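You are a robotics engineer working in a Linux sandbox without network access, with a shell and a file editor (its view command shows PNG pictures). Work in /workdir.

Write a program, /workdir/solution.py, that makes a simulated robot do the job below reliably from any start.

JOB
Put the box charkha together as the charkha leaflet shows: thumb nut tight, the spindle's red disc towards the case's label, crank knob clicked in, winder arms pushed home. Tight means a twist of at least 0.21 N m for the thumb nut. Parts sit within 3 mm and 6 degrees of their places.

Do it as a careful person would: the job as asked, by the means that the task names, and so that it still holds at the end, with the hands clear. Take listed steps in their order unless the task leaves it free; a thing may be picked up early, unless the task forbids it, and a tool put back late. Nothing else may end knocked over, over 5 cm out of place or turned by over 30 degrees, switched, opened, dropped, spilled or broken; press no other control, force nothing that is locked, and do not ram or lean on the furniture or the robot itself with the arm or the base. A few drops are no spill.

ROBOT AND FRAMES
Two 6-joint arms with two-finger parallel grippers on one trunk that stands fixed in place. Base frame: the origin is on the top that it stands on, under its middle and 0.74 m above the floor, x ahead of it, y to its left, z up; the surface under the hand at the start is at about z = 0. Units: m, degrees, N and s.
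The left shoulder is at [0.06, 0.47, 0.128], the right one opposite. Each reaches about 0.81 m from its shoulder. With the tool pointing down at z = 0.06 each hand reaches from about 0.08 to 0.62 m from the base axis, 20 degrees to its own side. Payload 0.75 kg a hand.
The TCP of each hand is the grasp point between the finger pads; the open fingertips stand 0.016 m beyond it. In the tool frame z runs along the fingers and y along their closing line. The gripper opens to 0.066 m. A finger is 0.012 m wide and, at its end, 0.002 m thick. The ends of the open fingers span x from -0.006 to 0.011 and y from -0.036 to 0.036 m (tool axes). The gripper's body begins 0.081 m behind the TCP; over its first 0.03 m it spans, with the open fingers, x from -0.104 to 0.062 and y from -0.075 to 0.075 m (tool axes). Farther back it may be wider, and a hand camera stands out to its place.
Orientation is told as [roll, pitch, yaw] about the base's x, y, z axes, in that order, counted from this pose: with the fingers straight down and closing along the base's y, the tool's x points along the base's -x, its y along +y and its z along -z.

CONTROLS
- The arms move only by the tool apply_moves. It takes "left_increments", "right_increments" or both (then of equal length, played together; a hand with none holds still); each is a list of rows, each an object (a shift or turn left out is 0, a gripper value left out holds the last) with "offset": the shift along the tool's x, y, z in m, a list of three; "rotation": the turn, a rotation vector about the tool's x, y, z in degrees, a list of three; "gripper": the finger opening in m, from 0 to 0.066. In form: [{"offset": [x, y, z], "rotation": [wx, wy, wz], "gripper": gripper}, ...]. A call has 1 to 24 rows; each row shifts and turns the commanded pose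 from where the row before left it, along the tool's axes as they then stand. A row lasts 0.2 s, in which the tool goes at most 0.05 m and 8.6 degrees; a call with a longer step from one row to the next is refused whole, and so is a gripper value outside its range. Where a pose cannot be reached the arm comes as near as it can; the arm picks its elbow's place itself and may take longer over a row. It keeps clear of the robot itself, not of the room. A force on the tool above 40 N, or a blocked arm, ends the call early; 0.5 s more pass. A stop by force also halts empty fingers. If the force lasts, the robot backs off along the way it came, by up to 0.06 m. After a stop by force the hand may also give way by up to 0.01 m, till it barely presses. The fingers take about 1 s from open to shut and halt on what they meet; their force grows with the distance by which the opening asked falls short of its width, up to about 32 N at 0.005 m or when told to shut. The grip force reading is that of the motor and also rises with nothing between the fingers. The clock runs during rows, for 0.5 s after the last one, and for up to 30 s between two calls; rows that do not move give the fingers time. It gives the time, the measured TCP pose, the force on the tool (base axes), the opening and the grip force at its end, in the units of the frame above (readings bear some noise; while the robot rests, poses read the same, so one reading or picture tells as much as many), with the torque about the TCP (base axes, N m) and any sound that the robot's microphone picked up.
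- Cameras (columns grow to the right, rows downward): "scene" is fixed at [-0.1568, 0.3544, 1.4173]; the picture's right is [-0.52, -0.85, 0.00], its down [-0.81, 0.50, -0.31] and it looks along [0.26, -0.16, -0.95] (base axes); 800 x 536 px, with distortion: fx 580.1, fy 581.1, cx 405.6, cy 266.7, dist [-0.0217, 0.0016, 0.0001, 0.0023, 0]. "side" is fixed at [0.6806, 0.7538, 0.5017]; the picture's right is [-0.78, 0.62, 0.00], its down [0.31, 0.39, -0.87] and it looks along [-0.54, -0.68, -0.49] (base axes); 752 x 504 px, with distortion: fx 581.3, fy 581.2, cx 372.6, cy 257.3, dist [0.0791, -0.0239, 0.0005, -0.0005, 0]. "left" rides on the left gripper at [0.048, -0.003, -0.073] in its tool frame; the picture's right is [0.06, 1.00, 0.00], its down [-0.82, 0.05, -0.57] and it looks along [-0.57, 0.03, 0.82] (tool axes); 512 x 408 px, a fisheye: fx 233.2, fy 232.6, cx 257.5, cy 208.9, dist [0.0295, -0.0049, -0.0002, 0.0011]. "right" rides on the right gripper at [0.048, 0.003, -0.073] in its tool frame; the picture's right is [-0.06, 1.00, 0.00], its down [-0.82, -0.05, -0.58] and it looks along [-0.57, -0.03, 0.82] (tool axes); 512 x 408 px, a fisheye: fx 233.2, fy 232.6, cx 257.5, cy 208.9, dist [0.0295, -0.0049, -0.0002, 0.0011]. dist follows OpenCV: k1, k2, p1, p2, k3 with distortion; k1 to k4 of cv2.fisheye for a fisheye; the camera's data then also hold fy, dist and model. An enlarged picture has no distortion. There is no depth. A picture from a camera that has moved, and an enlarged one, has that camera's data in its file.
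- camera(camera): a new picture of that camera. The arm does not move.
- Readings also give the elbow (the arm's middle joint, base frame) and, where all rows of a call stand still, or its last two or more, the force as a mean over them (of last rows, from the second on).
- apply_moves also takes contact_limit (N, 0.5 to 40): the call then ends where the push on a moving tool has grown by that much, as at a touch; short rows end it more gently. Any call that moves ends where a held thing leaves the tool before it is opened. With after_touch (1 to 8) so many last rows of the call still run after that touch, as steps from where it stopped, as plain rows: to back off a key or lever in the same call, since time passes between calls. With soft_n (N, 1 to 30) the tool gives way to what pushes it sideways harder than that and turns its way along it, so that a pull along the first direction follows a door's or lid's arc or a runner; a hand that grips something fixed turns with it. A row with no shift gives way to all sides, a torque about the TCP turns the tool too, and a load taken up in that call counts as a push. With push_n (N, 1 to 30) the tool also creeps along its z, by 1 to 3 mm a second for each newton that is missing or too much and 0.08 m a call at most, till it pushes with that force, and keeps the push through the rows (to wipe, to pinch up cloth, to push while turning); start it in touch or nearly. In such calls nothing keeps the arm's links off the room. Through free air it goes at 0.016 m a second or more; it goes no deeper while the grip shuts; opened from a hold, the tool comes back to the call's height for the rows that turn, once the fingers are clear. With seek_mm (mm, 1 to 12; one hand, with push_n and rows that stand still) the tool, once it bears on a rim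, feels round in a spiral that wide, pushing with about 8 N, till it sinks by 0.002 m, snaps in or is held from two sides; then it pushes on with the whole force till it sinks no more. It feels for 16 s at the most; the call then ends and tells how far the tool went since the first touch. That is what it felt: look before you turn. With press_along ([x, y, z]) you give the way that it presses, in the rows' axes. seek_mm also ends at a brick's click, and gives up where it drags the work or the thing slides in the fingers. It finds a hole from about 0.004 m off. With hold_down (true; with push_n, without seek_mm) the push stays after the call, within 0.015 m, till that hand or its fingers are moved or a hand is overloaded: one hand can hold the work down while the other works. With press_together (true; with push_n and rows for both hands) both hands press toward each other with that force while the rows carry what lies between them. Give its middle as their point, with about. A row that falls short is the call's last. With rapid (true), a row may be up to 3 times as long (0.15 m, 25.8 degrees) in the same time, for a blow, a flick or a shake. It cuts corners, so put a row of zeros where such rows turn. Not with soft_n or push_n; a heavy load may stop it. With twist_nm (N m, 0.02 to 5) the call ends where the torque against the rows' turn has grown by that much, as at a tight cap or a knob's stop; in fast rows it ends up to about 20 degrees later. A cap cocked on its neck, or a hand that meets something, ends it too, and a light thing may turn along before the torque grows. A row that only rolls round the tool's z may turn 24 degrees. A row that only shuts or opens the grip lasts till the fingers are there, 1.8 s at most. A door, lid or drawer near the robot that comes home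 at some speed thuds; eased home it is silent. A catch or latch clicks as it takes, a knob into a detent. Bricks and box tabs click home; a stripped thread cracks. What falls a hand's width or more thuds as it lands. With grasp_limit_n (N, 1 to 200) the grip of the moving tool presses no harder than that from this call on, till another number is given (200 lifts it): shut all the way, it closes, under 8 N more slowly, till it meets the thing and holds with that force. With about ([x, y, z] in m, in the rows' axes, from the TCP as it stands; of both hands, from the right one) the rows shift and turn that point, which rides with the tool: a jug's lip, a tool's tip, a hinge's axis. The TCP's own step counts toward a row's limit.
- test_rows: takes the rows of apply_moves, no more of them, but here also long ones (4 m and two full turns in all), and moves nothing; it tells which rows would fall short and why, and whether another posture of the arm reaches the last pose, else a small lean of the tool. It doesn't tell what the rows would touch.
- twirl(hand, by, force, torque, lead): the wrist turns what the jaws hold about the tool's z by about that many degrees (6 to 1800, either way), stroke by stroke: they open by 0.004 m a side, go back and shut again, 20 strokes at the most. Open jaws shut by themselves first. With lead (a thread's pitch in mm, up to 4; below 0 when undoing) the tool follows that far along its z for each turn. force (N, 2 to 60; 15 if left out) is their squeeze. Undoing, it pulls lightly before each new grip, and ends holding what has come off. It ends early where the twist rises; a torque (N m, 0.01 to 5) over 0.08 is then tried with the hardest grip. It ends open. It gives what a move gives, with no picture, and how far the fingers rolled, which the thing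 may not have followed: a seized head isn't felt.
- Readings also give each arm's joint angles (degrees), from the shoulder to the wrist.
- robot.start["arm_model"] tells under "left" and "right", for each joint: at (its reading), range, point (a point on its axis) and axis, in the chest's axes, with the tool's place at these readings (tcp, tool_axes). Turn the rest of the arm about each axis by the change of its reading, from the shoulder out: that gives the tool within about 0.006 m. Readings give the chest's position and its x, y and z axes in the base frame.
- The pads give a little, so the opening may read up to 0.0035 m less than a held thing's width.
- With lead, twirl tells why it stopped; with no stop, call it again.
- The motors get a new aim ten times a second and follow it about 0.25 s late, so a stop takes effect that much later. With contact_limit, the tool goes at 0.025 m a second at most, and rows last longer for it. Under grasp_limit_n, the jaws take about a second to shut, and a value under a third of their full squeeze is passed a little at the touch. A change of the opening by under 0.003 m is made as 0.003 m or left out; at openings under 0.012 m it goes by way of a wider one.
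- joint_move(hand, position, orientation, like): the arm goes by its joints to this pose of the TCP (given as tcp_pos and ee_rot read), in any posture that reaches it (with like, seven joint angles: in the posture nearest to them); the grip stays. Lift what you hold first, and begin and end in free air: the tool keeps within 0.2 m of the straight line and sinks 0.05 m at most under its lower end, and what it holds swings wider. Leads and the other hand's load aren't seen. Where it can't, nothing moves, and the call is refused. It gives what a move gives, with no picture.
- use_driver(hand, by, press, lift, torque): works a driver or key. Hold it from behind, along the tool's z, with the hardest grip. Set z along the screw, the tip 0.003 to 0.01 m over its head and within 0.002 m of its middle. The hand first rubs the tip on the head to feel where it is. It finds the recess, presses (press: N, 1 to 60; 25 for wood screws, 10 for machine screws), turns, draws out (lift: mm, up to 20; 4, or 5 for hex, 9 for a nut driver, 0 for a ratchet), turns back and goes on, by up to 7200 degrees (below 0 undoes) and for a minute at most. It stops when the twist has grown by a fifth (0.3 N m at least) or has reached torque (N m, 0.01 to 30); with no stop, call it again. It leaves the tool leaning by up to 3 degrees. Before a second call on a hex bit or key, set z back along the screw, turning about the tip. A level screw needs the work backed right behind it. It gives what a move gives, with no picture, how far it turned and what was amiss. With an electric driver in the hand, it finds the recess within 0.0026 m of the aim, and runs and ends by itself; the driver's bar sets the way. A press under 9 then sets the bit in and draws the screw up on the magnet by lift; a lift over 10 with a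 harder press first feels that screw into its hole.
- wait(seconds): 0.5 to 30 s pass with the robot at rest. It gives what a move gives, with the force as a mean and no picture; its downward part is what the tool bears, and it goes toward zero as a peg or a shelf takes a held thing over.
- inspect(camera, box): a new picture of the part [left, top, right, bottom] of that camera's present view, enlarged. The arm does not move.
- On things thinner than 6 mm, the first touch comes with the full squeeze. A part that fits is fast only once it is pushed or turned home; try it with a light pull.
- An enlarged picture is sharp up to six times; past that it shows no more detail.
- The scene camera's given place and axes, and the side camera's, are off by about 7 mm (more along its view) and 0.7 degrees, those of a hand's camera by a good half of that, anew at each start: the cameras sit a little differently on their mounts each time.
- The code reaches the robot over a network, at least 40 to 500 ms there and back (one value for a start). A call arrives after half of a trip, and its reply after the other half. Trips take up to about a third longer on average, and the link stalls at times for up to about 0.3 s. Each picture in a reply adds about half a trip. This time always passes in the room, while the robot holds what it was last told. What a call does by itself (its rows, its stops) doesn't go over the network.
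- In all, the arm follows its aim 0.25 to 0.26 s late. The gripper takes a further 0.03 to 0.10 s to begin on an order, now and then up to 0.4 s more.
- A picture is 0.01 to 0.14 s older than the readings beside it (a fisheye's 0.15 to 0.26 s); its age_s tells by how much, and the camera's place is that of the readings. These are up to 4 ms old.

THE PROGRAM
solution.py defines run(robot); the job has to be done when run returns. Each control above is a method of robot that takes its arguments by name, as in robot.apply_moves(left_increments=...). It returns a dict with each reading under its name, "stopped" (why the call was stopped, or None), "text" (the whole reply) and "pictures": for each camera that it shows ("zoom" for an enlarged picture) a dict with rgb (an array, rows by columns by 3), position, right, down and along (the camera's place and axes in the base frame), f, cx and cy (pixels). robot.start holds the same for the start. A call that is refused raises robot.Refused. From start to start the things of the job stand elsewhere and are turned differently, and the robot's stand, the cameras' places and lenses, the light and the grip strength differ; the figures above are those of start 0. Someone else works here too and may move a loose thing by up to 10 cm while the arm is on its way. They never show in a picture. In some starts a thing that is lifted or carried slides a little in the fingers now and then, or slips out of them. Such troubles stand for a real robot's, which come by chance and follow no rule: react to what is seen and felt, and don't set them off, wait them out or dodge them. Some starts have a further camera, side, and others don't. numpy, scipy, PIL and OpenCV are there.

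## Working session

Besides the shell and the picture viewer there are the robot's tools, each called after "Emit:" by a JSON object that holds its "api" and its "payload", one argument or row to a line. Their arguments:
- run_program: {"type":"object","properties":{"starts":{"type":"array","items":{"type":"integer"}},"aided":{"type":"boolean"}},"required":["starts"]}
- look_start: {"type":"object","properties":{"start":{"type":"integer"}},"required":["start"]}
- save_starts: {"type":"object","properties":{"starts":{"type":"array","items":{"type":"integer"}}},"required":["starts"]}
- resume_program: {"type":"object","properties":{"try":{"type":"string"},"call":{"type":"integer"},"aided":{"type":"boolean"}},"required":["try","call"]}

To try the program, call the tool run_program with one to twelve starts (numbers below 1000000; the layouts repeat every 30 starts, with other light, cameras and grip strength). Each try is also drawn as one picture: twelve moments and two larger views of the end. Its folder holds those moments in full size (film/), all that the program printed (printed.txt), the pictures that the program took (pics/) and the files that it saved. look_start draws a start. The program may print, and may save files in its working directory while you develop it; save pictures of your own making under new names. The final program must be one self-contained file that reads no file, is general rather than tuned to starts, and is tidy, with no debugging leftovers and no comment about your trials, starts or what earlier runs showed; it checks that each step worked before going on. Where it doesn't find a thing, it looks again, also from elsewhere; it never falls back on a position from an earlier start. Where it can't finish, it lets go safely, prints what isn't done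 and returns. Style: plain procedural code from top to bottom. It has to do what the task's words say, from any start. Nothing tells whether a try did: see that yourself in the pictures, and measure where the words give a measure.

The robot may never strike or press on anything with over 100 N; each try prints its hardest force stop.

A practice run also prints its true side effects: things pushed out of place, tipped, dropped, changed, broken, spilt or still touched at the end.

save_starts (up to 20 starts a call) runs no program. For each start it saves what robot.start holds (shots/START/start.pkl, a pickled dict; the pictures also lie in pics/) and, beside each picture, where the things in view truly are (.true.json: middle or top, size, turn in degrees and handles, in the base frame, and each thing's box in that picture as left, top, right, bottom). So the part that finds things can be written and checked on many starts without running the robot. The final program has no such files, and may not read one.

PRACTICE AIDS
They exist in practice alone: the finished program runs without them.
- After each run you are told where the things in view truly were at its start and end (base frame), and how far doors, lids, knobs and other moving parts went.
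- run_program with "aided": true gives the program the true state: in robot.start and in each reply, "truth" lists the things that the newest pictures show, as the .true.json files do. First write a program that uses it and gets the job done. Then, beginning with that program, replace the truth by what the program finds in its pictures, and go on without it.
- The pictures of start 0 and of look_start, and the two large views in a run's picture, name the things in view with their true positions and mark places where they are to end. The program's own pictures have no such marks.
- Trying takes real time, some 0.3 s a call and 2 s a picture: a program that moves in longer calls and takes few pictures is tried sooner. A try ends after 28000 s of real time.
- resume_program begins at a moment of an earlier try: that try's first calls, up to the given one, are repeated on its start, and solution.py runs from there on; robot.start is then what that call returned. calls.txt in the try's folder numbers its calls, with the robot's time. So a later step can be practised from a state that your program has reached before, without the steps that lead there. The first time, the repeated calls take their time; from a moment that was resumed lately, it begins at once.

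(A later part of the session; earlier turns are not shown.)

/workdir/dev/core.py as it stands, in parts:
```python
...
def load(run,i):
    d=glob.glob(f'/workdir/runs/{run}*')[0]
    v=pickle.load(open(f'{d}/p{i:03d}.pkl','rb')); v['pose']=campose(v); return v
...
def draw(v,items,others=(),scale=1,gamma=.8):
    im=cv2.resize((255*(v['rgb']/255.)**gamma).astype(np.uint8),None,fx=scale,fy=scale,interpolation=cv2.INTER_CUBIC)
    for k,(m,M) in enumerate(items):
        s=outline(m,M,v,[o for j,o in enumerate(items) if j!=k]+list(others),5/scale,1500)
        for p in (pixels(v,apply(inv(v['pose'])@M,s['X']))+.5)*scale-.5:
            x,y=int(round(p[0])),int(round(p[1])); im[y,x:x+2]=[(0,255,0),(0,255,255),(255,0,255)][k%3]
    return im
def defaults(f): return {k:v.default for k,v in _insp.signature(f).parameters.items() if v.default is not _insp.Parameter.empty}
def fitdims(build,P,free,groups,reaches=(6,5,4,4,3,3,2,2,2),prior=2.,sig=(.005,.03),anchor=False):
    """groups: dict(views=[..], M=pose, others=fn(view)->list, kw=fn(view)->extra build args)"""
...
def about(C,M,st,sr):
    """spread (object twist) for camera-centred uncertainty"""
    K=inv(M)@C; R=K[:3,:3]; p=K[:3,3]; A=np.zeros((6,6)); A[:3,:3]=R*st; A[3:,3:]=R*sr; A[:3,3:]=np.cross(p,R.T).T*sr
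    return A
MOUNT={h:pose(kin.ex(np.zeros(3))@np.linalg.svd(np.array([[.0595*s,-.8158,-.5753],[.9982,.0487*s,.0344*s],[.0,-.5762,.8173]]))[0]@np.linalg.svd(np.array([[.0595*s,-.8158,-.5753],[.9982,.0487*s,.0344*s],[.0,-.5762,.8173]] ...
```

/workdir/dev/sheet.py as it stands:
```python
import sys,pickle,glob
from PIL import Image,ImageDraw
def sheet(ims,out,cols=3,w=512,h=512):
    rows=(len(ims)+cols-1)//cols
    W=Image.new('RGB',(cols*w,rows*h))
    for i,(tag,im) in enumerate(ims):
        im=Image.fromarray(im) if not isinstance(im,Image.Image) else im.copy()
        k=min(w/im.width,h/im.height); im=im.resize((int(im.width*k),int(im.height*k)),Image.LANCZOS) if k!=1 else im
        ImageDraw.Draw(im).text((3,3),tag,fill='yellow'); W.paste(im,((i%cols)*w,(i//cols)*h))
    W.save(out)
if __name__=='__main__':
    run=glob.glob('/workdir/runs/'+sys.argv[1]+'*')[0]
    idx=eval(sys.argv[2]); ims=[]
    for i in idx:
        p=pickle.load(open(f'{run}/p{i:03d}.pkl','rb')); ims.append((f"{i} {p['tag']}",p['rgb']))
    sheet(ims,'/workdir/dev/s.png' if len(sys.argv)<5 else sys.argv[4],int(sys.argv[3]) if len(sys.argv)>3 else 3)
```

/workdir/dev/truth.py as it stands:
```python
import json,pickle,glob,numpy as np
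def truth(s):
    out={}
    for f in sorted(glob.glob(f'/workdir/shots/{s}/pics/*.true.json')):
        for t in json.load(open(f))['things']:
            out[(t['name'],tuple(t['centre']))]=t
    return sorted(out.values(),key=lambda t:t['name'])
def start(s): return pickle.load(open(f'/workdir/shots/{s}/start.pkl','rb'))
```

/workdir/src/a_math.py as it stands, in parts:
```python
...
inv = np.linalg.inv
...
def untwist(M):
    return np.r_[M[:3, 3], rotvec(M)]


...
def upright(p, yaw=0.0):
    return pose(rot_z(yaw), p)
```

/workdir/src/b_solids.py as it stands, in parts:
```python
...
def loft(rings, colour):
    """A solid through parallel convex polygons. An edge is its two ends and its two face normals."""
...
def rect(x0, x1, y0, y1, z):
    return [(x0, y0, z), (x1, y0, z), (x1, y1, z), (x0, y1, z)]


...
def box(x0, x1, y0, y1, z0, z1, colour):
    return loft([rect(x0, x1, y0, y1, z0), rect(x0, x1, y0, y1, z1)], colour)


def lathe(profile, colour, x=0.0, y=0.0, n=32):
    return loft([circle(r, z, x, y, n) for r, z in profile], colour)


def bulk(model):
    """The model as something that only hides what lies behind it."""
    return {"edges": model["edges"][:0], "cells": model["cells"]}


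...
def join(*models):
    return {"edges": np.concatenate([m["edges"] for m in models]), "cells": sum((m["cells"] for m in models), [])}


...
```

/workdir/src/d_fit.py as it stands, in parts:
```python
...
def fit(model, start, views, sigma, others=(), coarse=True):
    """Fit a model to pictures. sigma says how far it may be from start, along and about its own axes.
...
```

View /workdir/dev/s.png

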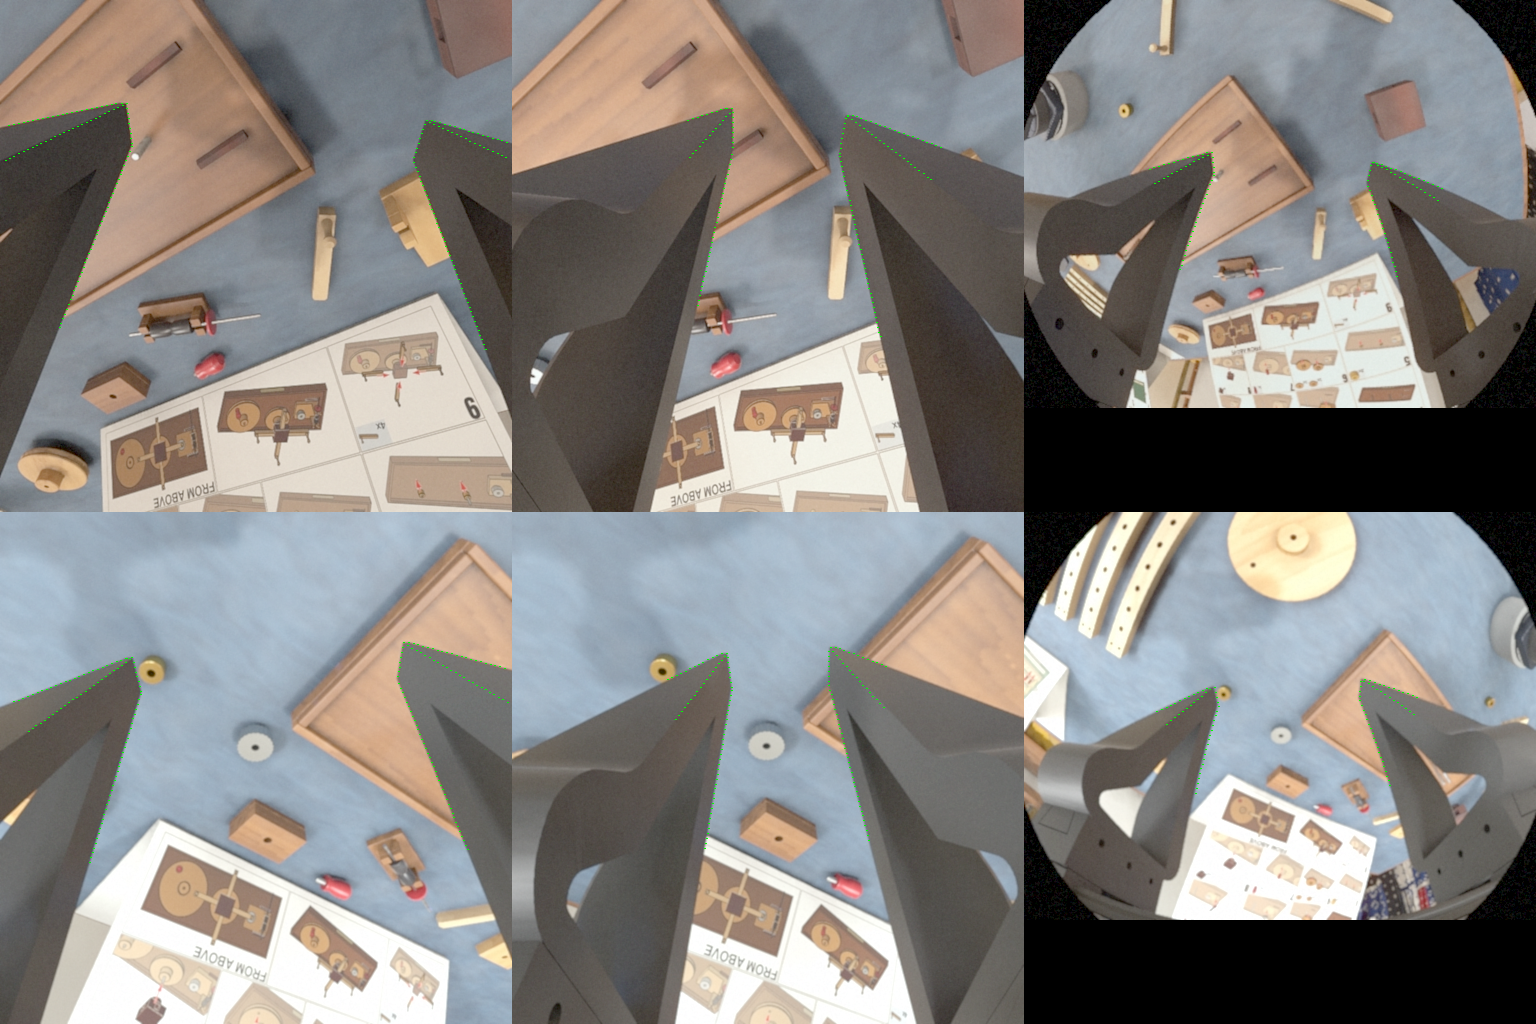

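```bash
cd /workdir/dev; cat > d_fing2.py <<'EOF'
from d_fing import *
P=dict(x0=-1.93,x1=8.04,t=1.53,y0=-.08,zt=15.87,X0=-20.28,X1=17.84,Y=25.2,Y0=5.07)
m=fingers(66,**P); X=[]
for s in range(40):
    st=start(s)
    for h in MOUNT:
        v=st['pictures'][h]; v['pose']=MOUNT[h]
        M,sc,_=fit(m,np.eye(4),[v],[.004]*3+[.004]*3,BACK); X.append(np.r_[untwist(M)*[1e3,1e3,1e3,57,57,57],sc])
X=np.array(X); np.set_printoptions(precision=2,suppress=True); print(X.mean(0),X.std(0),X[::2].mean(0),X[1::2].mean(0),X.min(0),X.max(0),sep='\n')
EOF
time python3 d_fing2.py
cat > d_case.py <<'EOF'
from core import *
def fingers(g):
    out=[]
    for s in (1,-1):
        f=loft([rect(-20.3,17.8,s*(g/2+5.1),s*(g/2+25.2),-35),rect(-1.9,8,s*(g/2-.05),s*(g/2+1.5),15.9)],BLACK)
        f['edges']=f['edges'][4:]
        out+=[f,bulk(box(-30,28,s*(g/2+5),s*(g/2+70),-68,-27,BLACK))]
    return join(*out)
BACK=[(bulk(box(-900,900,-900,900,300,310,(340,340,340))),np.eye(4))]
def case(L=190,W=80,rim=22,wall=7,floor=14,sx=-108,sh=40,a1=-22,h1=86,a2=105,h2=64,r=3,rs=3,ch=1,cz=1.5,rx0=-166,rx1=-126,ry=33,rw=3,rh=18,rt=20):
    pin=lambda x,h,r: lathe([(r,floor),(r,h-cz),(r-ch,h)],STEEL,x,0,12)
    rail=lambda y: loft([[(x,y-rw,floor),(x,y+rw,floor),(x,y+rw,rh),(x,y,rt),(x,y-rw,rh)] for x in (rx0,rx1)],ROSE)
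    shell=loft([rect(-L,L,-W,W,0),rect(-L,L,-W,W,rim),rect(-L+wall,L-wall,-W+wall,W-wall,rim+1e-4),rect(-L+wall,L-wall,-W+wall,W-wall,floor)],TEAK)
    shell['cells']=[]
    walls=[box(-L,L,-W,W,0,floor,TEAK),box(-L,L,-W,-W+wall,0,rim,TEAK),box(-L,L,W-wall,W,0,rim,TEAK),box(-L,-L+wall,-W,W,0,rim,TEAK),box(L-wall,L,-W,W,0,rim,TEAK)]
    return join(shell,*map(bulk,walls),pin(sx,sh,rs),pin(a1,h1,r),pin(a2,h2,r),rail(ry),rail(-ry))
def mounts(run):
    out={}
    for h,o in (('left',0),('right',41)):
        V=[load(run,o+i) for i in range(2)]
        for v in V: v['pose']=MOUNT[h]
        M,sc,_=fit(fingers(66),np.eye(4),V,[.004]*3+[.004]*3,BACK); out[h]=inv(M)@MOUNT[h]
    return out
if __name__=='__main__':
  import time
  m=case(); out=[]; F=fingers(66); t0=time.time()
  for s,c in ((0,[.25,.03]),(2,[.25,.03]),(3,[.25,.03]),(5,[.3,.08])):
    W=upright([*c,0],-np.pi/2); run=f'007_start{s}'; mt=mounts(run); sc=[]
    for i in range(len(glob.glob(f'/workdir/runs/{run}/p0*.pkl'))):
        v=load(run,i)
        if v['tag']=='case':
            oth=[(F,v['pose']@inv(mt[v['cam']]))]
            M,q,_=fit(m,W,[v],about(v['pose'],W,.006,.035),oth)
            M,q,_=fit(m,M,[v],about(v['pose'],M,.003,.015),oth); sc.append(q)
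        if v['tag'] in('case','casez'): out.append((s,i,v['tag'],M,W,oth,q,mt[v['cam']]))
    print(np.round(sc,2),time.time()-t0)
  pickle.dump(out,open('casefits.pkl','wb'))
EOF
python3 d_case.py
```

```text
[ 1.37  0.02 -1.48  0.01 -0.   -0.01  0.91]
[3.49 2.33 3.45 0.09 0.04 0.14 0.06]
[ 1.3   0.22 -1.5  -0.01 -0.01  0.05  0.9 ]
[ 1.44 -0.19 -1.45  0.04  0.01 -0.06  0.93]
[ -6.4   -6.13 -11.11  -0.24  -0.08  -0.29   0.65]
[8.26 5.32 6.39 0.23 0.09 0.31 0.98]
[0.86 0.7  0.84 0.7  0.72 0.75 0.93 0.81 0.75 0.81 0.69 0.74 0.73 0.75
 0.8  0.85 0.7  0.78 0.77 0.72 0.71 0.8  0.75 0.74 0.78 0.82 0.85 0.78
 0.81 0.79 0.8  0.78 0.79 0.81 0.81 0.76 0.77 0.79 0.87 0.78 0.75 0.8
 0.84 0.83] 2.382920980453491
[0.75 0.75 0.81 0.78 0.77 0.78 0.79 0.78 0.83 0.76 0.84 0.83 0.74 0.82
 0.72 0.81 0.72 0.73 0.83 0.76 0.76 0.88 0.82 0.82 0.81 0.85 0.84 0.83
 0.81 0.78 0.79 0.82 0.81 0.8  0.77 0.74 0.76 0.77 0.87 0.76 0.89 0.86
 0.79 0.96] 4.6579749584198
[0.74 0.9  0.73 0.73 0.8  0.8  0.76 0.81 0.81 0.94 0.78 0.71 0.79 0.81
 0.71 0.82 0.81 0.76 0.75 0.84 0.85 0.74 0.78 0.83 0.86 0.77 0.84 0.78
 0.87 0.83 0.86 0.85 0.82 0.79 0.85 0.84 0.76 0.76 0.77 0.85 0.82 0.79
 0.78 0.79] 6.928150177001953
[0.75 0.71 0.71 0.82 0.82 0.8  0.8  0.74 0.74 0.73 0.73 0.77 0.78 0.75
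 0.81 0.73 0.75 0.84 0.77 0.82 0.75 0.78 0.8  0.85 0.78 0.77 0.82 0.82
 0.76 0.8  0.84 0.78 0.88 0.77 0.82 0.85 0.75 0.78 0.76 0.87 0.67 0.81
 0.83 0.83] 9.283834218978882
real	0m2.102s
user	0m3.722s
sys	0m0.140s
```

```bash
cd /workdir/dev; cat > d_case2.py <<'EOF'
from d_case import *
out=pickle.load(open('casefits.pkl','rb')); G=[]
for s,i,tag,M,W,oth,q,mt in out:
    v=load(f'007_start{s}',i)
    if tag=='case': G.append(dict(views=[v],M=M,others=lambda v,o=oth:o,s=s,i=i,W=W,mt=mt))
    else: G[-1]['views'].append(v)
Z=[g for g in G if len(g['views'])==2]
P=defaults(case)
P=fitdims(case,P,[k for k in P if k!='L'],Z,(6,5,4,3,3,2,2,2))
m=case(**P)
for g in G: g['M'],g['q'],g['cov']=fit(m,g['M'],g['views'],[.005]*3+[.03]*3,g['others'](0),False)
pickle.dump([dict(s=g['s'],i=g['i'],M=g['M'],W=g['W'],mt=g['mt'],cov=g['cov'],pose=g['views'][0]['pose'],read=g['views'][0]['read'],h=g['views'][0]['cam']) for g in G],open('casefits2.pkl','wb'))
sheet([('',draw(g['views'][1],[(m,g['M'])],g['others'](0))) for g in Z[:40:5]],'s.png',4,500,500)
EOF
time python3 d_case2.py
```

```text
W=79.99(0.02) rim=21.60(0.13) wall=6.84(0.01) floor=12.88(0.13) sx=-107.87(0.04) sh=38.75(0.15) a1=-21.68(0.05) h1=82.48(0.15) a2=105.02(0.04) h2=63.47(0.15) r=2.56(0.01) rs=2.92(0.01) ch=0.72(0.02) cz=2.61(0.15) rx0=-166.02(0.05) rx1=-126.21(0.04) ry=32.94(0.01) rw=3.12(0.01) rh=17.80(0.13) rt=17.74(0.18)
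inliers [0.24 0.6  0.78 0.88]
real	0m11.978s
user	0m11.424s
sys	0m0.828s
```

View /workdir/dev/s.png

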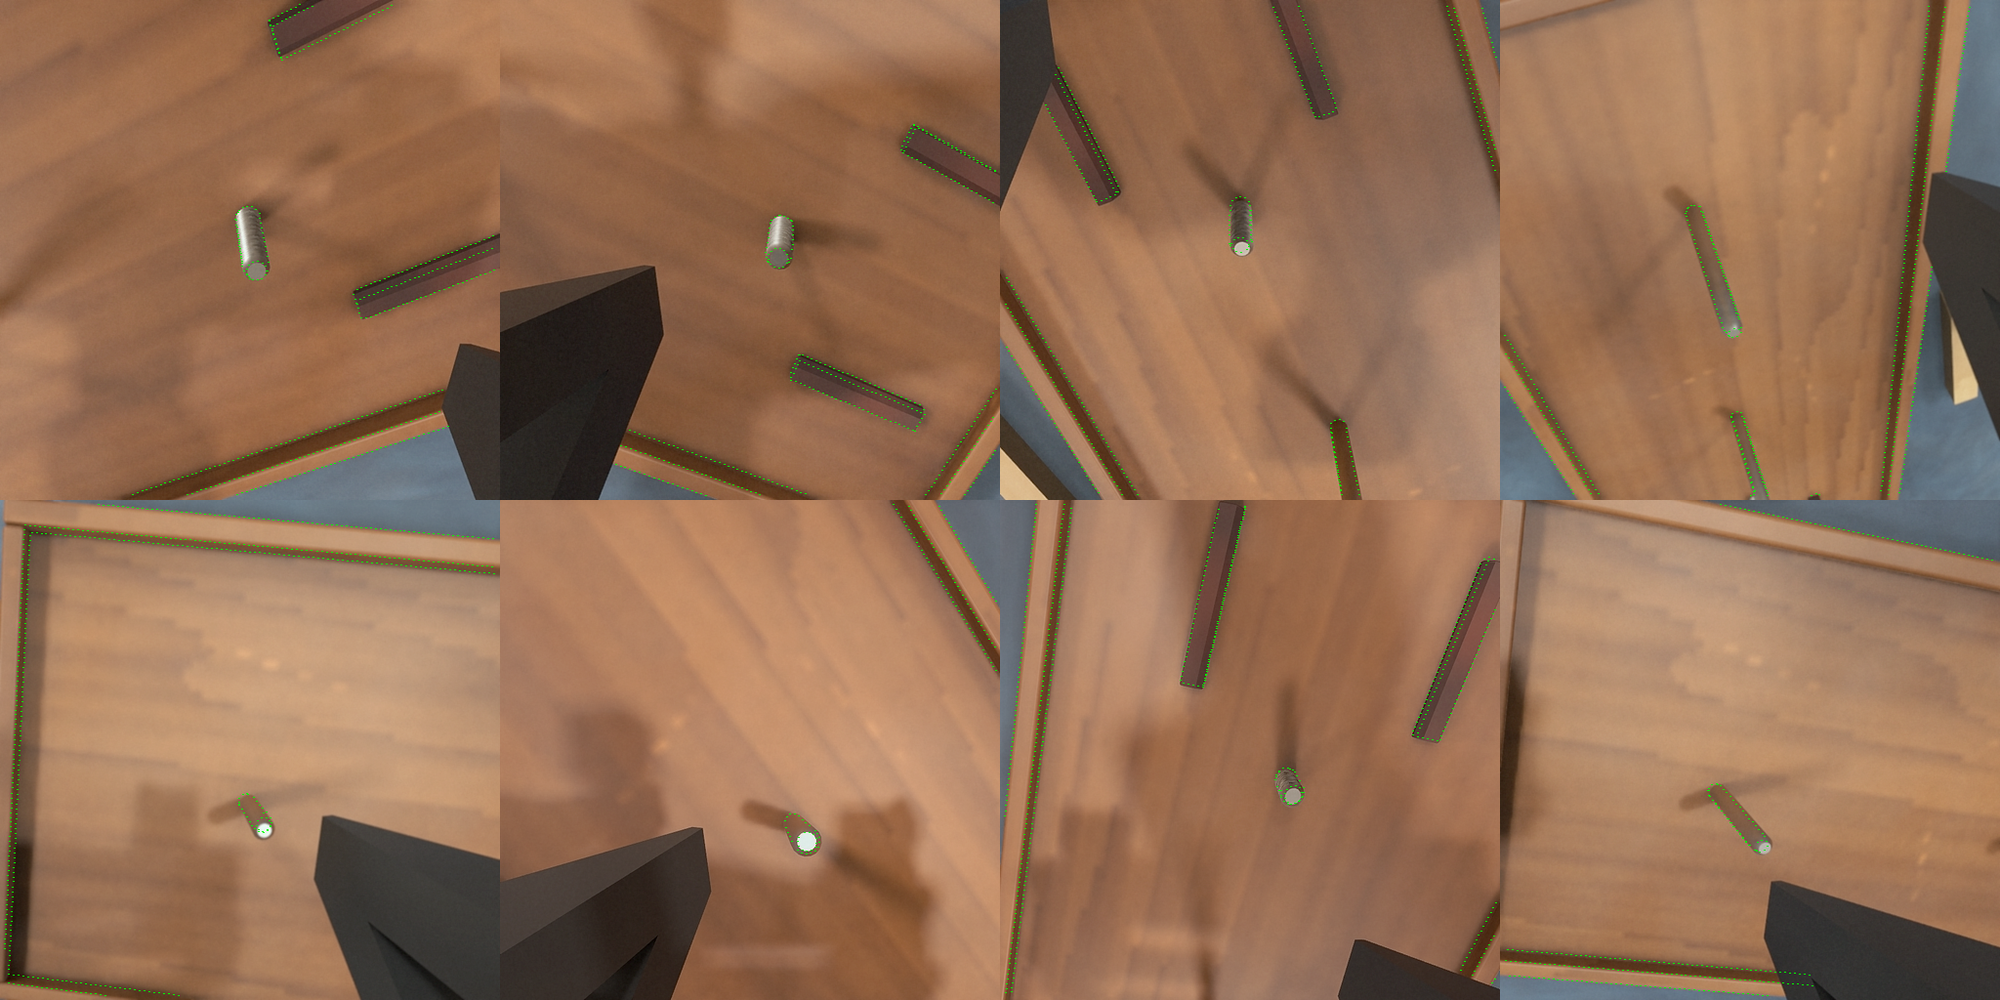

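```bash
cd /workdir; ls; ls src dev runs; wc -l src/* dev/*.py; cat src/a_math.py src/b_solids.py
```

```text
dev
pics
runs
shots
solution.py
src
start0
dev:
__pycache__
casefits.pkl
casefits2.pkl
core.py
d_case.py
d_case2.py
d_fing.py
d_fing2.py
dims.py
drv.py
e1.py
kin.py
m0.png
m1.png
m2.png
s.png
sheet.py
tri.py
truth.py
v1.py
vis.py

runs:
003_start0
004_start0
005_start1
005_start6
006_start0
007_start0
007_start2
007_start3
007_start5

src:
a_math.py
b_solids.py
d_fit.py
   92 src/a_math.py
   72 src/b_solids.py
  198 src/d_fit.py
   68 dev/core.py
   37 dev/d_case.py
   13 dev/d_case2.py
   23 dev/d_fing.py
    9 dev/d_fing2.py
   65 dev/dims.py
   55 dev/drv.py
    7 dev/e1.py
   46 dev/kin.py
   16 dev/sheet.py
   22 dev/tri.py
    8 dev/truth.py
    9 dev/v1.py
  104 dev/vis.py
  844 total
"""Put the box charkha together, part by part, in the order of its leaflet.

The hand cameras do all the measuring: 3D models of the parts, the case and the
fingers are fitted to the edges in their pictures.
"""
import numpy as np
import cv2
from scipy.optimize import least_squares
from scipy.spatial.transform import Rotation

MM = 1e-3
DEG = np.pi / 180
UP = np.array([0.0, 0.0, 1.0])
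inv = np.linalg.inv
norm = np.linalg.norm


# ---------------------------------------------------------------- poses

def rot_x(a):
    c, s = np.cos(a), np.sin(a)
    return np.array([[1, 0, 0], [0, c, -s], [0, s, c]])


def rot_y(a):
    c, s = np.cos(a), np.sin(a)
    return np.array([[c, 0, s], [0, 1, 0], [-s, 0, c]])


def rot_z(a):
    c, s = np.cos(a), np.sin(a)
    return np.array([[c, -s, 0], [s, c, 0], [0, 0, 1]])


def rot(vector):
    return cv2.Rodrigues(np.asarray(vector, float))[0]


def rotvec(R):
    return Rotation.from_matrix(R[:3, :3]).as_rotvec()


def pose(R=np.eye(3), p=(0, 0, 0)):
    M = np.eye(4)
    M[:3, :3] = R
    M[:3, 3] = p
    return M


def shift(x, y, z):
    return pose(p=(x, y, z))


def twist(x):
    """Pose from a shift and a rotation vector."""
    return pose(rot(x[3:6]), x[:3])


def untwist(M):
    return np.r_[M[:3, 3], rotvec(M)]


def apply(M, X):
    return np.asarray(X) @ M[:3, :3].T + M[:3, 3]


def unit(v):
    return v / (norm(v, axis=-1, keepdims=True) + 1e-15)


def wrap(a, period=2 * np.pi):
    return (a + period / 2) % period - period / 2


def heading(v):
    return np.arctan2(v[1], v[0])


def tilt_of(M):
    return np.arccos(np.clip(M[2, 2], -1, 1))


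def turn_onto(a, b):
    """The shortest rotation that takes the direction a to the direction b."""
    axis = np.cross(a, b)
    return rot(unit(axis) * np.arctan2(norm(axis), np.dot(a, b)))


def upright(p, yaw=0.0):
    return pose(rot_z(yaw), p)


# ---------------------------------------------------------------- solid models (sizes in mm)

def cell(normals, points, corners, colour):
    """A convex piece of a model: its planes, bounding sphere and colour."""
    corners = corners.reshape(-1, 3)
    middle = (corners.min(0) + corners.max(0)) / 2
    return {"planes": np.c_[normals, (normals * points).sum(1)], "middle": middle,
            "radius": norm(corners - middle, axis=1).max(), "colour": np.array(colour, float)}


def loft(rings, colour):
    """A solid through parallel convex polygons. An edge is its two ends and its two face normals."""
    V = np.asarray(rings, float) * MM
    cap = unit(np.cross(V[0], np.roll(V[0], -1, 0)).sum(0))
    if cap @ (V[-1].mean(0) - V[0].mean(0)) < 0:
        V, cap = V[:, ::-1], -cap
    W = np.roll(V, -1, 1)
    n = unit(np.cross(W[1:] - V[:-1], V[1:] - W[:-1]))
    caps = np.tile(cap, (1, V.shape[1], 1))
    bands = np.concatenate([-caps, n, caps])
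    edges = np.concatenate([np.stack([V, W, bands[:-1], bands[1:]], 2).reshape(-1, 4, 3),
                            np.stack([V[:-1], V[1:], n, np.roll(n, 1, 1)], 2).reshape(-1, 4, 3)])
    cells = [cell(np.vstack([n[k], -cap, cap]), np.vstack([V[k], V[k, 0], V[k + 1, 0]]), V[k:k + 2], colour)
             for k in range(len(V) - 1) if (V[k + 1, 0] - V[k, 0]) @ cap > 1e-6]
    return {"edges": edges, "cells": cells}


def rect(x0, x1, y0, y1, z):
    return [(x0, y0, z), (x1, y0, z), (x1, y1, z), (x0, y1, z)]


def circle(r, z, x=0.0, y=0.0, n=32):
    a = np.arange(n) * 2 * np.pi / n
    r = r * (1 + (np.pi / n) ** 2 / 3)
    return np.c_[x + r * np.cos(a), y + r * np.sin(a), np.full(n, z)]


def box(x0, x1, y0, y1, z0, z1, colour):
    return loft([rect(x0, x1, y0, y1, z0), rect(x0, x1, y0, y1, z1)], colour)


def lathe(profile, colour, x=0.0, y=0.0, n=32):
    return loft([circle(r, z, x, y, n) for r, z in profile], colour)


def bulk(model):
    """The model as something that only hides what lies behind it."""
    return {"edges": model["edges"][:0], "cells": model["cells"]}


def opening(ring, normal, colour):
    """A hole's mouth, as a dark patch on a face."""
    ring, normal = np.asarray(ring, float), np.asarray(normal, float)
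    patch = loft([ring - 0.1 * normal, ring + 0.02 * normal], colour)
    return {"edges": patch["edges"][len(ring):2 * len(ring)], "cells": patch["cells"]}


def join(*models):
    return {"edges": np.concatenate([m["edges"] for m in models]), "cells": sum((m["cells"] for m in models), [])}


def placed(model, M):
    R, p = M[:3, :3], M[:3, 3]
    edges = model["edges"] @ R.T
    edges[:, :2] += p
    cells = []
    for c in model["cells"]:
        n = c["planes"][:, :3] @ R.T
        cells.append(dict(c, planes=np.c_[n, c["planes"][:, 3] + n @ p], middle=R @ c["middle"] + p))
    return {"edges": edges, "cells": cells}
```

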